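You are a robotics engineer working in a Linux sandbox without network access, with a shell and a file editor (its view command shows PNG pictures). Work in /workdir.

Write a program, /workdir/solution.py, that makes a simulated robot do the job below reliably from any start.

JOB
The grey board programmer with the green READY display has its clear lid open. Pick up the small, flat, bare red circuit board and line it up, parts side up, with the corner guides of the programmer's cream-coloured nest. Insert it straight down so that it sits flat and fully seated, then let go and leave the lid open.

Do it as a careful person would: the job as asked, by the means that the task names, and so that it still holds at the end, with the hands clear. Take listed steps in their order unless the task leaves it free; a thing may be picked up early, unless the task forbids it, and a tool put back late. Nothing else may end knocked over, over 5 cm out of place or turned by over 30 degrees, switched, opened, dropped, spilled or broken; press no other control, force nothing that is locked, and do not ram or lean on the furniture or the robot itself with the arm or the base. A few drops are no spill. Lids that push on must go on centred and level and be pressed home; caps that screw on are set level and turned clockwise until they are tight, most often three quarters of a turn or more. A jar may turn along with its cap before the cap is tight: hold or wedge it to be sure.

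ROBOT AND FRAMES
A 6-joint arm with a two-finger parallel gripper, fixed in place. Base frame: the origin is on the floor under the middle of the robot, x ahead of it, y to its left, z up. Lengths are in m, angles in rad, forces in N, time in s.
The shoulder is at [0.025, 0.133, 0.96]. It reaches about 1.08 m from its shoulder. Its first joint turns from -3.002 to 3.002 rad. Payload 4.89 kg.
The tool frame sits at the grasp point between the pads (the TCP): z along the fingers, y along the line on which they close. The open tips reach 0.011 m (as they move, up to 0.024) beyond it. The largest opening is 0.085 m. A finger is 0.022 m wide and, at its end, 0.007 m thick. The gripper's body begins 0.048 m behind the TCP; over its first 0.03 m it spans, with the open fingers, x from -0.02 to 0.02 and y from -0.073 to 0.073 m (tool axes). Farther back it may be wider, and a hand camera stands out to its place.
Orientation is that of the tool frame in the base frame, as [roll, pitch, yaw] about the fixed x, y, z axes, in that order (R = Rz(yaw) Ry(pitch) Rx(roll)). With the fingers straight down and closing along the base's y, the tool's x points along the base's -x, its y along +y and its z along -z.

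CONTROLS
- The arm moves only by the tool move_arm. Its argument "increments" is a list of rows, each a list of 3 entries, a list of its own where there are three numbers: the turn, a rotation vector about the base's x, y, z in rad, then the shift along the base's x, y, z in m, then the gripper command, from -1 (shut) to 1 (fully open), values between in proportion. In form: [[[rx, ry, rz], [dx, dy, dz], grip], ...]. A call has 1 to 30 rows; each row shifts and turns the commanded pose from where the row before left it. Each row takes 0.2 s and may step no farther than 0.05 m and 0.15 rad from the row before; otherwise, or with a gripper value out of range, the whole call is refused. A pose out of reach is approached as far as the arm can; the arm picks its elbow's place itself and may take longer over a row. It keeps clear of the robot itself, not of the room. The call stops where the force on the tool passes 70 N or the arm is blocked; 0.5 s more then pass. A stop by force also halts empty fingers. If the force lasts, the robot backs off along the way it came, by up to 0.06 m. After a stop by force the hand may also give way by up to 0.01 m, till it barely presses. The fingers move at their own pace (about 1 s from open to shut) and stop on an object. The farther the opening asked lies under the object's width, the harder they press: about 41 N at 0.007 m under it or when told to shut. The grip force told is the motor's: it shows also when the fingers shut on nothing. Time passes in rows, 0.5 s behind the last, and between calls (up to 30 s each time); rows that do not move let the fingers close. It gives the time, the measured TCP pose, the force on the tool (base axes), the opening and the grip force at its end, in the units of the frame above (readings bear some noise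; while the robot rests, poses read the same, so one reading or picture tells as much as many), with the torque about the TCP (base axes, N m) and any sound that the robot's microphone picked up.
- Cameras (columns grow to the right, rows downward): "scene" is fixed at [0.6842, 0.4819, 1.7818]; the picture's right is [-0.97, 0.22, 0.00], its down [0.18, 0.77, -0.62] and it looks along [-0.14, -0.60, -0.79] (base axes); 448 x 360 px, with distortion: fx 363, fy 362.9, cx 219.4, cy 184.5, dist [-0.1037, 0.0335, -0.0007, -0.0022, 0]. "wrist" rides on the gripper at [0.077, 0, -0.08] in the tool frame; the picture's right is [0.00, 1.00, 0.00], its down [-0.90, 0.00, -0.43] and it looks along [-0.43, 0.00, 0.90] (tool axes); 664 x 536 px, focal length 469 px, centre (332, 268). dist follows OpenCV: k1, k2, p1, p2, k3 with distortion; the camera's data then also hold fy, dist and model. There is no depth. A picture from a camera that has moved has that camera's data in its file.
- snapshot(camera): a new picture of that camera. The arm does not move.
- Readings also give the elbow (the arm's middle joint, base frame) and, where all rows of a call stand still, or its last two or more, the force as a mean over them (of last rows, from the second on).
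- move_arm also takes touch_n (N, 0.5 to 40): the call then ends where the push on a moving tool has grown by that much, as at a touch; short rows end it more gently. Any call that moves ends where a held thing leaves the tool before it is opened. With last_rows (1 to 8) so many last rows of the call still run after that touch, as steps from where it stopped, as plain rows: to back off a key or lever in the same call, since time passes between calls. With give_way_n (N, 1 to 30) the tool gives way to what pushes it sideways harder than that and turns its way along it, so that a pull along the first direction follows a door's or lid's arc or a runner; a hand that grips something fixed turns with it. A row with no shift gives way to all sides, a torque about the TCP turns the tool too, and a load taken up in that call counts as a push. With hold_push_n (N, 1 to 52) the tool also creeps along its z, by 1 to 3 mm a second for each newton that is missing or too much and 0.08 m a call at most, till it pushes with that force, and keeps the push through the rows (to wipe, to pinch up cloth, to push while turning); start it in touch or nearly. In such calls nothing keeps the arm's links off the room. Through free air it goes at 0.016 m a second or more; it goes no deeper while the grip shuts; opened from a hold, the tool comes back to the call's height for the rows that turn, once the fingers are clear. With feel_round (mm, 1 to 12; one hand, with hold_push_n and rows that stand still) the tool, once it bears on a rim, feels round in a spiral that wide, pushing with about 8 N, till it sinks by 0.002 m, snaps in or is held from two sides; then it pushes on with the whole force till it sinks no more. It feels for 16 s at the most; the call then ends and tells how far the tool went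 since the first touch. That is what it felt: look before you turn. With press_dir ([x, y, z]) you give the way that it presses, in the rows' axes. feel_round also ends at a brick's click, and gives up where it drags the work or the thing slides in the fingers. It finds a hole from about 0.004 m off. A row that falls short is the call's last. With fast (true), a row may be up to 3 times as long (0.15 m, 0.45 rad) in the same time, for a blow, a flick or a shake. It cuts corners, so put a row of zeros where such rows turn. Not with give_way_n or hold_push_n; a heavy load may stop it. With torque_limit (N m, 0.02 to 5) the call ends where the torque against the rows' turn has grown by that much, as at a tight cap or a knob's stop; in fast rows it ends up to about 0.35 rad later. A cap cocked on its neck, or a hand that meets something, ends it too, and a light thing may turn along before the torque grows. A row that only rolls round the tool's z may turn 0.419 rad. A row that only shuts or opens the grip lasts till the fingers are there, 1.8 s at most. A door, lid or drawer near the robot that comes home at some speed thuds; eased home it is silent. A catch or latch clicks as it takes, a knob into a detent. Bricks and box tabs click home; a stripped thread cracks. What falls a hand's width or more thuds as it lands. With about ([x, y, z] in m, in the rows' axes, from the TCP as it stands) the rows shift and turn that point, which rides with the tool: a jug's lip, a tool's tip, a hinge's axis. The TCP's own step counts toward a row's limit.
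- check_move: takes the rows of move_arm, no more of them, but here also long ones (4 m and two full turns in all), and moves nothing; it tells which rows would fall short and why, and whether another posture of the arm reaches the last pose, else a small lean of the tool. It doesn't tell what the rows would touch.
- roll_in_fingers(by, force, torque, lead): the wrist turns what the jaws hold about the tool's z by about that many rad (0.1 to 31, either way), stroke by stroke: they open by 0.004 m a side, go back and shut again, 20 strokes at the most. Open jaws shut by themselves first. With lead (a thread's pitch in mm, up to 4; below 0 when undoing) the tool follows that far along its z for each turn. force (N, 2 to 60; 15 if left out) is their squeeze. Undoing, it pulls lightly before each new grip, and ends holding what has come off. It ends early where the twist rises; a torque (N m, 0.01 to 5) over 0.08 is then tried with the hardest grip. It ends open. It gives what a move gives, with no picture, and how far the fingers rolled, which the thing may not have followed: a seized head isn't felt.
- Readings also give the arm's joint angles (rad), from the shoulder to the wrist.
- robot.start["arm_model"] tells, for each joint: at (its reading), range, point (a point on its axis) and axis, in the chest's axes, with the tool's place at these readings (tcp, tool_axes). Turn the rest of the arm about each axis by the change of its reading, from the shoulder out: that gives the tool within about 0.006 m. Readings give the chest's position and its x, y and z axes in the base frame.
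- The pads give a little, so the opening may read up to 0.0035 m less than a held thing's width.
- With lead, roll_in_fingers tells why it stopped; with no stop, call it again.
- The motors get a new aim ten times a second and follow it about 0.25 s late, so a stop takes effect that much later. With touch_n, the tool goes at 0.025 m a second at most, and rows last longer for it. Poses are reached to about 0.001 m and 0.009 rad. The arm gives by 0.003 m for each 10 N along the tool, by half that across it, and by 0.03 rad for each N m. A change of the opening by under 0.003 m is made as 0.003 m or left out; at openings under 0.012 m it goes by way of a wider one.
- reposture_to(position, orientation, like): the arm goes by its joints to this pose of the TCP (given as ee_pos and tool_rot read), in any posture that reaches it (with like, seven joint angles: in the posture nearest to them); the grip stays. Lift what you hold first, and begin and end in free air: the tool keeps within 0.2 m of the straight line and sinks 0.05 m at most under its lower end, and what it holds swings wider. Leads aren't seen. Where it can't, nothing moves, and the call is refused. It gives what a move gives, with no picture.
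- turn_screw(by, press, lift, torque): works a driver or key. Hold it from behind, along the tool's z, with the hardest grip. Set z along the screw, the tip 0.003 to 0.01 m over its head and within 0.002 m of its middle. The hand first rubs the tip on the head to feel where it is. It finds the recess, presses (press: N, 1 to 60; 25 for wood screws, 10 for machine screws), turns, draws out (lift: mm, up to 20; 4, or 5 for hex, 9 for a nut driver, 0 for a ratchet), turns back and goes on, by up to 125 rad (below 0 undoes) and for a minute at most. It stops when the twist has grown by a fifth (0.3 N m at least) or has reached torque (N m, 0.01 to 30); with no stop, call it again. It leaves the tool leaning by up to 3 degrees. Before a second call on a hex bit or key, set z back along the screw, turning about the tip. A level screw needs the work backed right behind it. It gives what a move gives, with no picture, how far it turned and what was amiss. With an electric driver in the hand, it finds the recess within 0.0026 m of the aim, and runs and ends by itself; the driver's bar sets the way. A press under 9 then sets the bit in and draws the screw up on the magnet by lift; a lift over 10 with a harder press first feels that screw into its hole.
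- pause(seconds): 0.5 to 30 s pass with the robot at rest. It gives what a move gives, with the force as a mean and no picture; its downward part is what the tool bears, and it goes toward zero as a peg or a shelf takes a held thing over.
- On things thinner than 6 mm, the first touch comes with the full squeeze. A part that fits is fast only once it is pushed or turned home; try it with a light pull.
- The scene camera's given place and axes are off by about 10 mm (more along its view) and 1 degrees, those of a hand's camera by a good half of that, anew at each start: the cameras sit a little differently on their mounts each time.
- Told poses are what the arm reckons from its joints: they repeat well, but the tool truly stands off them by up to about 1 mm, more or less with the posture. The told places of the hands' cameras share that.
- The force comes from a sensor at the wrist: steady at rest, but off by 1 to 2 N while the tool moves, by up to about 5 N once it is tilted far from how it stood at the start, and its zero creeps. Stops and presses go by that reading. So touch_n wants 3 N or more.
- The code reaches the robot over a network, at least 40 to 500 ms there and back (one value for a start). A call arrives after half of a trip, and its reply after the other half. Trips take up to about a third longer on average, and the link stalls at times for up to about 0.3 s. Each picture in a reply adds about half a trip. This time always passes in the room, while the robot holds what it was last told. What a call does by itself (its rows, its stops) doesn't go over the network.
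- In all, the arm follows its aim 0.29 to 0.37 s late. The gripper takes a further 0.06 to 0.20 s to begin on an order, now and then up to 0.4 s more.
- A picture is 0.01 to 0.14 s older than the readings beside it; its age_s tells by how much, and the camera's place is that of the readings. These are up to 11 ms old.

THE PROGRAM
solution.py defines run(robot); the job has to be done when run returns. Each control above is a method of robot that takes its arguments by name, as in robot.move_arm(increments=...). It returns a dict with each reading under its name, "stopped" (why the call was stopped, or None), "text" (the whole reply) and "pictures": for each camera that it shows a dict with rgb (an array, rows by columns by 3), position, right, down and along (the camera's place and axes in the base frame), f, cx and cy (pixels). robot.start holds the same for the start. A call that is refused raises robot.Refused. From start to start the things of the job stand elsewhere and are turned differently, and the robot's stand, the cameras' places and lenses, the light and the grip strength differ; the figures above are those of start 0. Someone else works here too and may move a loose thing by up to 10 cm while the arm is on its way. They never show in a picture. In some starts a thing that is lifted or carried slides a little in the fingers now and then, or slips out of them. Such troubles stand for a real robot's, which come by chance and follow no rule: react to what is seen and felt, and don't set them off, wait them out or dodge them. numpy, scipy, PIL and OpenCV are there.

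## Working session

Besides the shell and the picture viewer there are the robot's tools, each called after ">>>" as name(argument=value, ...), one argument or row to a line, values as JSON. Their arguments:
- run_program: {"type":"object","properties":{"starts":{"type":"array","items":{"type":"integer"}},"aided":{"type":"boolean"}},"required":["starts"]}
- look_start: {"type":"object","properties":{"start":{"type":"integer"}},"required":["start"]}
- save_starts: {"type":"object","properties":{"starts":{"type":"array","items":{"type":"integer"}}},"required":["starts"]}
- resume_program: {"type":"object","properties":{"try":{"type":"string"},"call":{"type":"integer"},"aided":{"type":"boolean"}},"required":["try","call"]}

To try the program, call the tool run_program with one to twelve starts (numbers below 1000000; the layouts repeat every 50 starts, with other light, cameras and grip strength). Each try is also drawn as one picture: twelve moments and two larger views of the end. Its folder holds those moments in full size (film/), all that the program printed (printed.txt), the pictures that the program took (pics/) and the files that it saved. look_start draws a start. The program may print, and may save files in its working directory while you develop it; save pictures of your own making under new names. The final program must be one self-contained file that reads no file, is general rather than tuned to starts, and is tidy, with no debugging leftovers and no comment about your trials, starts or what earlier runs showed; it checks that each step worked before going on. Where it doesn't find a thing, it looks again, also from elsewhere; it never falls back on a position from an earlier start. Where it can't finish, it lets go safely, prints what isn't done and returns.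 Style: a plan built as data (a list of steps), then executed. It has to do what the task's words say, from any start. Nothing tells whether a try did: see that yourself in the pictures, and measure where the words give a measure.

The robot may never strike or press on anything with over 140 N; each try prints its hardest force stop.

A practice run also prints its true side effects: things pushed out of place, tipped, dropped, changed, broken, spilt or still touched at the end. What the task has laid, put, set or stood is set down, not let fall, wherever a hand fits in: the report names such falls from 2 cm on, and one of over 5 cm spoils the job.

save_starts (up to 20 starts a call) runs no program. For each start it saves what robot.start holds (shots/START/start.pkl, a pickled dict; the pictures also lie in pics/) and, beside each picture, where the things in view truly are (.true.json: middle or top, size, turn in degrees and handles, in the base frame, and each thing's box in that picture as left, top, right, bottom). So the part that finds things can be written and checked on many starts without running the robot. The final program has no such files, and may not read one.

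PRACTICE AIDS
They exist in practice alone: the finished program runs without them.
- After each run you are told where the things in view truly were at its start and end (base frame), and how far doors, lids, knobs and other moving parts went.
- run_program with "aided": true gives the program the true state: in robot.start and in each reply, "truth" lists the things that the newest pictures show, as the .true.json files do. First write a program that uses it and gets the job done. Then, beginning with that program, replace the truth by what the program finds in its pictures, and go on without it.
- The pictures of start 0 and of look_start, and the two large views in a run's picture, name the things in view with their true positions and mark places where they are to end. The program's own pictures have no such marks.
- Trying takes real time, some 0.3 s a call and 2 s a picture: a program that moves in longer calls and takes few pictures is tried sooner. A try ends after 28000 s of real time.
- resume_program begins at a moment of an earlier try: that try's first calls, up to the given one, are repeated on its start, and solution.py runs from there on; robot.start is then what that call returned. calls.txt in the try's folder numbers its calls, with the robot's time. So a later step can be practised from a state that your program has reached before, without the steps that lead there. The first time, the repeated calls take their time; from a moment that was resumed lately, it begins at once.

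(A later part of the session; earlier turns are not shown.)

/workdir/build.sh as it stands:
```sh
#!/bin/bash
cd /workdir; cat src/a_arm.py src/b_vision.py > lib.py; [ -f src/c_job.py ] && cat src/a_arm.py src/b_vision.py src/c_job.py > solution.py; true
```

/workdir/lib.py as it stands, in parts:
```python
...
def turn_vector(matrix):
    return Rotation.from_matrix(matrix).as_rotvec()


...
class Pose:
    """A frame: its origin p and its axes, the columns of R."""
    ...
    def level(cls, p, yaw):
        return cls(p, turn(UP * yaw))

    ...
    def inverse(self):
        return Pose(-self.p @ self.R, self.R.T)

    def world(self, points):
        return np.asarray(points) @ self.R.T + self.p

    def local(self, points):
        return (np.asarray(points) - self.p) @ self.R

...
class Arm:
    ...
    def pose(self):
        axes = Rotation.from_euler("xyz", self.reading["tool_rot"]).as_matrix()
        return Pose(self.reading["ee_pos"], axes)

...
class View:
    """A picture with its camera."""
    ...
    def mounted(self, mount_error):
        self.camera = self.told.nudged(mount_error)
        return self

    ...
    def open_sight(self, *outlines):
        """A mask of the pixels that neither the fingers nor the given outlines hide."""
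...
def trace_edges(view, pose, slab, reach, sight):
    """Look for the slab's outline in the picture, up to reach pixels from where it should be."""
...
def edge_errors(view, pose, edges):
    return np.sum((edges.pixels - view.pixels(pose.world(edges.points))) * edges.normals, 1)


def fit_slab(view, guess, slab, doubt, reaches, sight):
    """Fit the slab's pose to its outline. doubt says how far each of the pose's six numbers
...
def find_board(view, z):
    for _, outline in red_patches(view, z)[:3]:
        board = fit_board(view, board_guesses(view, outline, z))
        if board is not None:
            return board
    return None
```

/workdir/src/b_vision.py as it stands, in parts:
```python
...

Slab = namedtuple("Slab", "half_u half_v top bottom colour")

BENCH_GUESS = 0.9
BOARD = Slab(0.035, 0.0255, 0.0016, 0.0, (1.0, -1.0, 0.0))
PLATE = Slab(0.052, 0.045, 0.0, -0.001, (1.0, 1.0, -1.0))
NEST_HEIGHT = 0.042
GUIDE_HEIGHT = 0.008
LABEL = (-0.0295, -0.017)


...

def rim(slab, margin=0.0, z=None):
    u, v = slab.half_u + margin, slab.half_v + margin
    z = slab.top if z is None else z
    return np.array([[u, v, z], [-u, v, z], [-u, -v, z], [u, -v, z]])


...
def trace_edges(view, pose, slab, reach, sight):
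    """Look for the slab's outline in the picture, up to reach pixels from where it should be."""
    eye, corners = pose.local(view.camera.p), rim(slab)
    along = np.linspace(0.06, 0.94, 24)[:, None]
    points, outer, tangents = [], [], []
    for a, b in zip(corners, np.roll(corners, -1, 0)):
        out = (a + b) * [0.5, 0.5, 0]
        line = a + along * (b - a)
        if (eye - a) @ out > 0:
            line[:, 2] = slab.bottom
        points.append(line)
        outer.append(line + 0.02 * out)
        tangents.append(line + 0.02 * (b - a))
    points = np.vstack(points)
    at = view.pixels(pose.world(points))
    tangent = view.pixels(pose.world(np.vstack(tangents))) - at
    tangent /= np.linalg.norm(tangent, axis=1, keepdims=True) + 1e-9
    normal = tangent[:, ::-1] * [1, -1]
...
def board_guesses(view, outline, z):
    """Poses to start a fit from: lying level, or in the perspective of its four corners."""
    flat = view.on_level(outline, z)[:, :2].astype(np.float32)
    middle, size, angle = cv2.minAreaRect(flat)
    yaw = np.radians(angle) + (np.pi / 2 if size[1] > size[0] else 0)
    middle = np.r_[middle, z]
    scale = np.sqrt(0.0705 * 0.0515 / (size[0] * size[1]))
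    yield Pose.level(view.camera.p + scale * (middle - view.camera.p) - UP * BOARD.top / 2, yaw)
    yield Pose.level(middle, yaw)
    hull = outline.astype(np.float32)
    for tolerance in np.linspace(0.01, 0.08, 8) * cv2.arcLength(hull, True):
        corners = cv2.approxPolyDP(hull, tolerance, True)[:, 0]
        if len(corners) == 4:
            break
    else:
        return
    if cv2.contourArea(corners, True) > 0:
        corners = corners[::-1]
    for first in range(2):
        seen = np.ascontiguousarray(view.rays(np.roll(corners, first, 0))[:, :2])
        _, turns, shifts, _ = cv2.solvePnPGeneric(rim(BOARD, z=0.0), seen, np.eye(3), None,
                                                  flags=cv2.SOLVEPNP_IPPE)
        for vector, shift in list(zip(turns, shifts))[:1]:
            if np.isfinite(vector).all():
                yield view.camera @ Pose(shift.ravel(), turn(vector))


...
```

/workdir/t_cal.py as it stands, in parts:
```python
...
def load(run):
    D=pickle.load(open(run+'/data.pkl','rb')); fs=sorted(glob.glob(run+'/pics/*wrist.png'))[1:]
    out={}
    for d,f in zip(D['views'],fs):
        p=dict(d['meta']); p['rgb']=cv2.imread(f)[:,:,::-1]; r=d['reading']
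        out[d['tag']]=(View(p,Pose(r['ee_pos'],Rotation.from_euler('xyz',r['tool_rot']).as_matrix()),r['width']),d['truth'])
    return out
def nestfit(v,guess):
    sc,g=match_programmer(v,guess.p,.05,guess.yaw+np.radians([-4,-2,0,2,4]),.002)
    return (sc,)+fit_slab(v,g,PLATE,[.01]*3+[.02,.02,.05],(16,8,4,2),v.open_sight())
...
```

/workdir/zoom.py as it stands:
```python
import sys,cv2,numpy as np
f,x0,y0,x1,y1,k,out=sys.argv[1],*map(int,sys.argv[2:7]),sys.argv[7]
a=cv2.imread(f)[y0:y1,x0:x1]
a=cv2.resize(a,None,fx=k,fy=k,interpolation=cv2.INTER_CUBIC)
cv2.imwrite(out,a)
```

View /workdir/runs/006_start7/film.png

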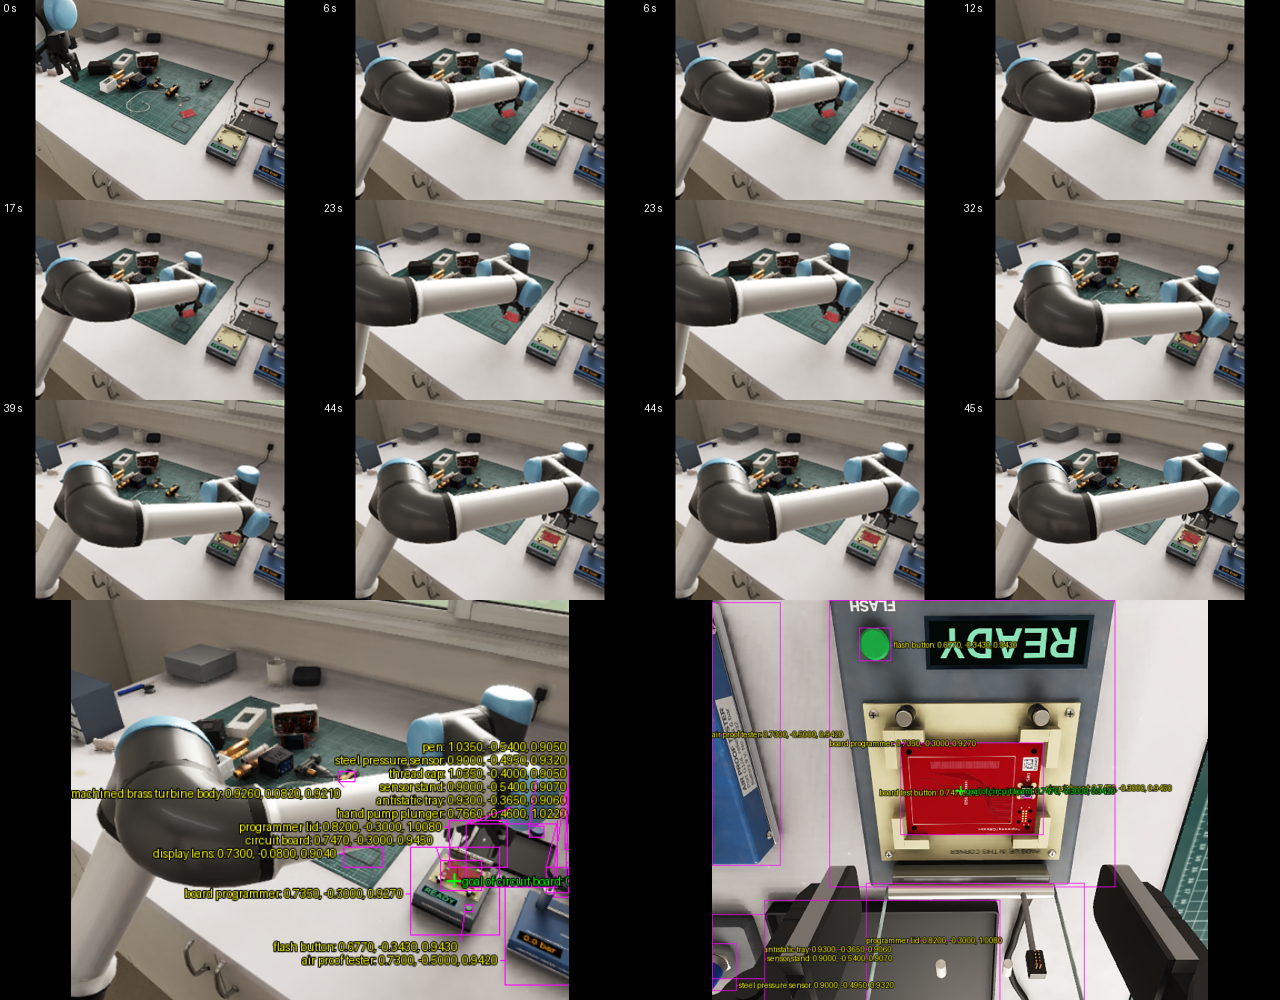

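```bash
cd /workdir && python - <<'EOF'
s=open('src/b_vision.py').read()
s=s.replace('''Slab = namedtuple("Slab", "half_u half_v top bottom colour")

BENCH_GUESS = 0.9
BOARD = Slab(0.035, 0.0255, 0.0016, 0.0, (1.0, -1.0, 0.0))
PLATE = Slab(0.052, 0.045, 0.0, -0.001, (1.0, 1.0, -1.0))
NEST_HEIGHT = 0.042
GUIDE_HEIGHT = 0.008
LABEL = (-0.0295, -0.017)
''','''Slab = namedtuple("Slab", "half_u half_v middle_v top colour")

BOARD = Slab(0.035, 0.0255, 0.0, 0.0016, (1.0, -1.0, 0.0))
PLATE = Slab(0.052, 0.045, 0.0011, 0.0, (1.0, 1.0, -1.0))
LABEL = (-0.0295, -0.017)
NEST_HEIGHT = 0.042
BENCH_GUESS = 0.9
''')
s=s.replace('''def rim(slab, margin=0.0, z=None):
    u, v = slab.half_u + margin, slab.half_v + margin
    z = slab.top if z is None else z
    return np.array([[u, v, z], [-u, v, z], [-u, -v, z], [u, -v, z]])
''','''def rim(slab, margin=0.0):
    """The corners of the slab's top face; its underside lies at z = 0."""
    u, v = slab.half_u + margin, slab.half_v + margin
    return np.array([[u, v, 0], [-u, v, 0], [-u, -v, 0], [u, -v, 0]]) + [0, slab.middle_v, slab.top]
''')
s=s.replace('''        out = (a + b) * [0.5, 0.5, 0]
''','''        out = (a + b) / 2 - corners.mean(0)
''').replace("line[:, 2] = slab.bottom","line[:, 2] = 0")
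s=s.replace("rim(BOARD, z=0.0), seen","rim(BOARD) * [1, 1, 0], seen")
open('src/b_vision.py','w').write(s)
EOF
./build.sh; python t_cal.py 2>&1 | awk 'NR%6!=2 && NR%6!=3'
```

```text
1 [(0.84, 1.0), (0.82, 1.0), (0.83, 1.0), (0.78, 0.84), (0.8, 1.0)] 0.5
   5 [ 0.18  0.18 -3.58] -0.42 mount [ 0.31 -1.55  9.87] [ 0.3  -0.76  1.35] 0.17
   b0 (array([ 0.71,  0.2 , -1.05]), np.float64(-0.7), np.float64(0.9), (np.True_, np.True_)) 0.05
   b1 (array([-0.41,  0.34, -1.31]), np.float64(-0.5), np.float64(0.2), (np.True_, np.True_)) 0.04
2 [(0.74, 0.99), (0.69, 1.0), (0.75, 1.0), (0.59, 0.68), (0.7, 0.97)] 0.4
   5 [ 0.1   0.41 -1.65] 0.21 mount [-2.05 -0.67  1.09] [0.48 0.32 0.06] 0.15
   b0 (array([ 1.04,  0.46, -0.26]), np.float64(0.5), np.float64(0.4), (np.True_, np.True_)) 0.04
   b1 (array([ 0.71,  0.76, -0.07]), np.float64(0.4), np.float64(0.1), (np.True_, np.True_)) 0.04
4 [(0.82, 1.0), (0.8, 1.0), (0.84, 1.0), (0.7, 0.89), (0.81, 1.0)] 0.4
   5 [ 0.38  0.22 -1.19] 0.23 mount [ 1.89 -0.05 -3.26] [ 0.46 -0.05 -0.37] 0.16
   b0 (array([0.86, 0.28, 1.94]), np.float64(0.3), np.float64(1.3), (np.True_, np.True_)) 0.04
   b1 (array([ 0.18, -0.06,  0.94]), np.float64(0.2), np.float64(0.0), (np.True_, np.True_)) 0.03
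5 [(0.84, 1.0), (0.82, 1.0), (0.84, 1.0), (0.73, 0.82), (0.76, 1.0)] 0.4
   5 [-0.08  0.9  -1.93] -0.16 mount [ 2.36  6.89 -6.48] [ 0.53 -0.47  0.19] 0.12
   b0 (array([-0.54,  0.68,  1.66]), np.float64(-0.1), np.float64(1.2), (np.True_, np.True_)) 0.04
   b1 (array([-0.79,  0.61,  0.92]), np.float64(0.1), np.float64(0.4), (np.True_, np.True_)) 0.04
8 [(0.73, 0.99), (0.71, 1.0), (0.77, 1.0), (0.61, 0.88), (0.7, 0.98)] 0.4
   5 [ 0.01 -0.32 -1.58] 0.01 mount [-4.78  2.05 -8.69] [-0.13 -0.22 -0.01] 0.14
   b0 (array([-0.34, -0.41,  2.03]), np.float64(-0.3), np.float64(1.2), (np.True_, np.True_)) 0.03
   b1 (array([0.14, 0.01, 0.93]), np.float64(-0.2), np.float64(0.3), (np.True_, np.True_)) 0.03
11 [(0.79, 1.0), (0.78, 1.0), (0.82, 1.0), (0.74, 0.97), (0.73, 1.0)] 0.4
   5 [-0.25 -0.28 -1.06] -0.37 mount [ -0.22   0.97 -10.18] [ 0.44  0.06 -0.01] 0.1
   b0 (array([ 0.41, -0.89,  0.64]), np.float64(-0.5), np.float64(0.4), (np.True_, np.True_)) 0.04
   b1 (array([-0.15, -0.31,  1.6 ]), np.float64(-0.6), np.float64(0.5), (np.True_, np.True_)) 0.03
15 [(0.77, 0.99), (0.77, 1.0), (0.78, 0.99), (0.66, 0.86), (0.66, 0.99)] 0.4
   5 [ 0.03  0.92 -1.15] -0.48 mount [-6.    5.45  7.54] [-0.44 -0.81  0.27] 0.11
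   b0 (array([0.41, 0.74, 1.31]), np.float64(-0.4), np.float64(0.1), (np.True_, np.True_)) 0.03
   b1 (array([0.74, 0.55, 1.22]), np.float64(-0.2), np.float64(0.4), (np.True_, np.True_)) 0.03
22 [(0.81, 0.99), (0.79, 1.0), (0.82, 1.0), (0.72, 0.82), (0.79, 0.98)] 0.4
   5 [-0.63  0.35 -1.84] -0.49 mount [ 2.26 -0.05  5.44] [ 0.13 -0.51  0.51] 0.28
   b0 (array([-0.23, -0.12,  1.26]), np.float64(-0.5), np.float64(1.4), (np.True_, np.True_)) 0.03
   b1 (array([ 0.04, -0.81,  0.05]), np.float64(-0.6), np.float64(0.3), (np.True_, np.True_)) 0.03
24 [(0.85, 0.99), (0.85, 1.0), (0.86, 1.0), (0.79, 0.85), (0.84, 0.97)] 0.4
   5 [-0.84  0.44 -1.61] 0.07 mount [ 8.89 -0.52 -2.78] [ 0.4  -0.44  0.02] 0.11
   b0 (array([ 0.18, -0.11, -0.01]), np.float64(0.1), np.float64(0.3), (np.True_, np.True_)) 0.03
   b1 (array([-1.02,  0.35,  0.95]), np.float64(-0.3), np.float64(1.9), (np.True_, np.True_)) 0.04
27 [(0.82, 1.0), (0.81, 1.0), (0.83, 1.0), (0.72, 0.86), (0.82, 1.0)] 0.4
   5 [ 0.34 -0.33 -1.08] -0.33 mount [ 2.57 -2.26  0.94] [ 0.49 -0.07  0.41] 0.12
   b0 (array([ 0.17, -0.47,  3.  ]), np.float64(0.1), np.float64(1.0), (np.True_, np.True_)) 0.04
   b1 (array([ 0.98, -1.4 ,  1.03]), np.float64(-0.1), np.float64(0.3), (np.True_, np.True_)) 0.04
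```

```bash
cd /workdir && cat > t_seat.py <<'EOF'
import json,sys
from lib import *
np.set_printoptions(suppress=True,linewidth=200,precision=2)
def ld(f):
    p=json.load(open(f+'.json')); p['rgb']=cv2.imread(f+'.png')[:,:,::-1]
    v=View(p)
    eye=Pose([.077,0,-.08],np.array([[0,1,0],[-.903,0,-.43],[-.43,0,.903]]).T)
    v.tool=v.told@eye.inverse(); v.opening=.07
    return v
for n in ('027','030','034','038','040','043'):
    v=ld(f'runs/006_start7/pics/{n}_wrist')
    nest=Pose.level([.747,-.3,.942],-np.pi/2)
    b=find_board(v,.942 if n>'030' else .957)
    s=v.open_sight(b.pose.world(rim(BOARD,.002)))
    N,sh,c=fit_slab(v,nest,PLATE,[.01]*3+[.03]*3,(30,16,8,4,2),s)
    r=N.inverse()@b.pose
    print(n,r.p*1e3,np.degrees(turn_vector(r.R)),round(sh,2),c,'inhand',(v.tool.inverse()@b.pose).p*1e3)
EOF
python t_seat.py; python zoom.py runs/006_start7/pics/024_wrist.png 160 150 360 300 5 pics/z.png
```

```text
027 [-1.67  4.26 14.77] [3.95 0.97 1.31] 0.98 [ 2 13 24 11] inhand [-0.76  8.43 14.19]
030 [0.04 1.8  2.04] [-0.88 -0.52  0.06] 0.91 [21 12 20  9] inhand [ 1.56  5.94 10.33]
034 [-2.36  4.84 -2.12] [2.49 0.49 0.75] 0.91 [21 12 20  9] inhand [-1.41  8.45 14.36]
038 [-0.96  1.85  2.27] [-0.06 -2.65 -0.99] 0.68 [ 7 11 21  7] inhand [ 1.61  5.96 10.41]
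040 [0.03 1.48 1.63] [-0.44 -0.11 -0.1 ] 0.99 [21 14 23 13] inhand [ 1.97  6.   38.82]
043 [-0.03  1.05  1.19] [-0.02  0.    0.01] 0.99 [24 22 23 24] inhand [ 1.94  5.89 89.18]
```

View /workdir/pics/z.png

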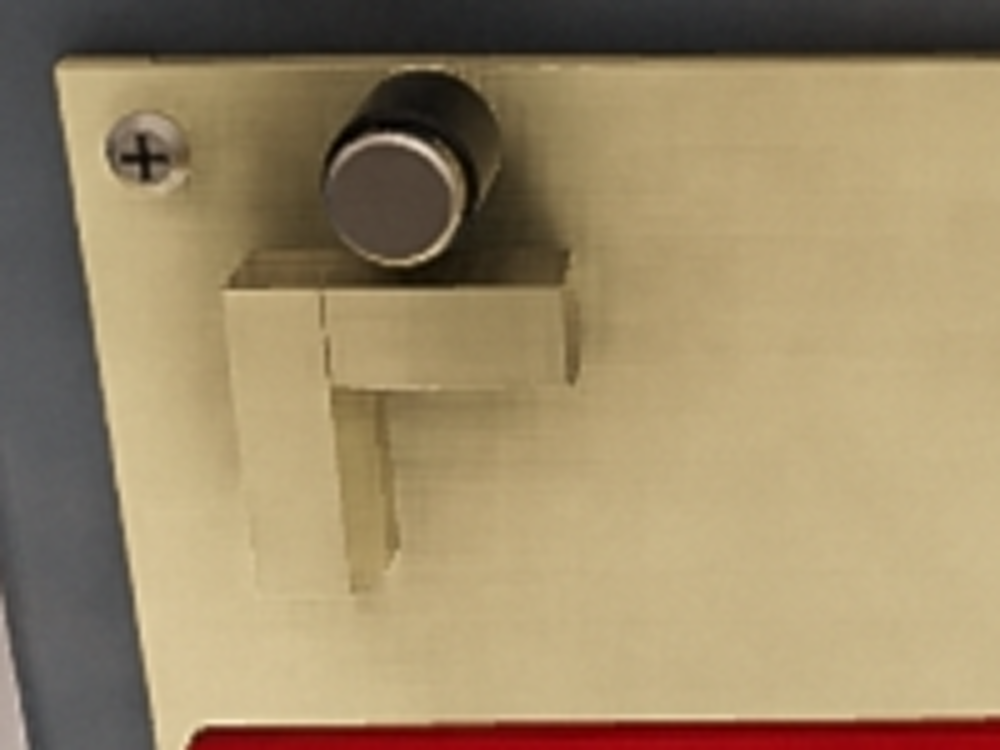

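```bash
cd /workdir && cat t_model.py
```

```text
from t_cal import *
import lib
S=[1,2,4,5,8,11,15,22,24,27]; data=[]
for s in S:
    V=load(f'runs/010_start{s}'); T=V['n0'][1]["programmer's nest"]; tn=Pose.level(T['top'],np.radians(T['yaw']))
    ks=[k for k in V if k[0]=='n']; F={k:nestfit(V[k][0],tn) for k in ks}
    tr=[trace_edges(V[k][0],F[k][1],PLATE,2,V[k][0].open_sight()) for k in ks]
    data.append((tn,[V[k][0] for k in ks],tr,ks))
doubt=np.array([.004]*3+[.01]*3)
def errs(x,full=False):
    g=x[:5]; out=[]; det={}
    for i,(tn,vs,tr,ks) in enumerate(data):
        y=x[5+11*i:16+11*i]; n=Pose.level(tn.p+y[6:9]*1e-3,tn.yaw+y[9]*.01)
        for v,e,k in zip(vs,tr,ks):
            P=e.points.copy(); P[:,0]*=1+g[0]/52; P[:,1]*=1+g[1]/45; P[:,1]+=g[3]*1e-3; P[:,2]*=g[2]
            r=edge_errors(v.mounted(y[:6]*doubt),n,e._replace(points=P))-y[10]; out.append(r)
            for sd in range(4): det.setdefault((k,sd),[]).append(np.median(r[e.sides==sd]) if (e.sides==sd).any() else 0)
        out+=[y[:6],y[10:]*2,y[6:9]*1,y[9:10]*10]
    return det if full else np.concatenate(out)
x=np.zeros(5+11*len(S)); x[2]=1
x=least_squares(errs,x,loss='soft_l1',f_scale=.5,max_nfev=15).x
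print('du,dv,thick,voff',x[:4])
for i,s in enumerate(S): y=x[5+11*i:16+11*i]; print(s,y[:3]*4,np.degrees(y[3:6]*.01),y[6:9],y[9]*.57,y[10])
for k,v in errs(x,True).items(): print(k,np.array(v))
```

```bash
cd /workdir && cat > t_model2.py <<'EOF'
from t_cal import *
import lib
from scipy.sparse import lil_matrix
S=[1,2,4,5,8,11,15,22,24,27]
ALL={s:load(f'runs/010_start{s}') for s in S}
doubt=np.array([.004]*3+[.01]*3)
for colour in ((1,1,-1),(1,1,-2),(1.5,1.5,-3)):
    P0=Slab(.052,.045,0,0,colour); data=[]
    for s in S:
        V=ALL[s]; T=V['n0'][1]["programmer's nest"]; tn=Pose.level(T['top'],np.radians(T['yaw']))
        for k in V: V[k][0].mounted(np.zeros(6))
        ks=[k for k in V if k[0]=='n']; F={k:nestfit(V[k][0],tn) for k in ks}
        tr=[]
        for k in ks:
            v=V[k][0]; p=fit_slab(v,F[k][1],P0,[.01]*3+[.02,.02,.05],(4,3),v.open_sight())[0]
            e=trace_edges(v,p,P0,3,v.open_sight())
            eye=p.local(v.camera.p); c=rim(P0); facing=np.array([(eye-a)@((a+b)/2)>0 for a,b in zip(c,np.roll(c,-1,0))])
            tr.append((e,facing[e.sides]))
        data.append((tn,[V[k][0] for k in ks],tr,ks))
    def errs(x,full=False):
        g=x[:5]; out=[]; det={}
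        for i,(tn,vs,tr,ks) in enumerate(data):
            y=x[5+11*i:16+11*i]; n=Pose.level(tn.p+y[6:9]*1e-3,tn.yaw+y[9]*.01)
            for v,(e,fa),k in zip(vs,tr,ks):
                P=e.points.copy(); P[:,0]*=1+g[0]/52; P[:,1]*=1+g[1]/45; P[:,1]+=g[3]*1e-3; P[:,2]=g[4]*1e-3-fa*g[2]*1e-3
                r=edge_errors(v.mounted(y[:6]*doubt),n,e._replace(points=P))-y[10]; out.append(r)
                for sd in range(4): det.setdefault((k,sd),[]).append(np.median(r[e.sides==sd]) if (e.sides==sd).any() else 0)
            out+=[y[:6],y[10:]*2,y[6:9]*1,y[9:10]*10]
        return det if full else np.concatenate(out)
    x=np.zeros(5+11*len(S)); x[2]=1
    r=least_squares(errs,x,loss='soft_l1',f_scale=.5,max_nfev=12); x=r.x
    print(colour,'du,dv,thick,voff,z',x[:5],'n',len(r.fun),'med',np.median(abs(r.fun)),'bias',x[15::11])
    print(np.array([np.median(v) for v in errs(x,True).values()]).reshape(-1,4))
EOF
time python t_model2.py
```

```text
(1, 1, -1) du,dv,thick,voff,z [-0.15 -0.09  0.71  0.96 -0.95] n 4876 med 0.2778645806541093 bias [ 0.7   0.13 -0.2  -0.33 -0.52 -0.66  0.61  0.32 -0.23  0.16]
[[ 0.26  0.11 -0.23  0.1 ]
 [ 0.17  0.26 -0.05 -0.13]
 [ 0.17  0.19  0.01  0.01]
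 [-0.44 -0.09 -0.41 -0.21]
 [-0.35 -0.33  0.18  0.07]]
(1, 1, -2) du,dv,thick,voff,z [ 0.04  0.05  1.34  0.92 -1.26] n 4894 med 0.2511704926435101 bias [ 0.62  0.21 -0.16 -0.26 -0.42 -0.55  0.63  0.37 -0.19  0.23]
[[ 0.21  0.1  -0.12  0.1 ]
 [ 0.11  0.22  0.02 -0.14]
 [ 0.15  0.19  0.01 -0.1 ]
 [-0.25 -0.14  0.08 -0.14]
 [-0.35 -0.24  0.06  0.04]]
(1.5, 1.5, -3) du,dv,thick,voff,z [ 0.04  0.05  1.34  0.92 -1.26] n 4894 med 0.2511698955574353 bias [ 0.62  0.21 -0.16 -0.26 -0.42 -0.55  0.63  0.37 -0.19  0.23]
[[ 0.21  0.1  -0.12  0.1 ]
 [ 0.11  0.22  0.02 -0.14]
 [ 0.15  0.19  0.01 -0.1 ]
 [-0.25 -0.14  0.08 -0.14]
 [-0.35 -0.24  0.06  0.04]]
real	0m53.781s
user	1m0.288s
sys	0m0.675s
```

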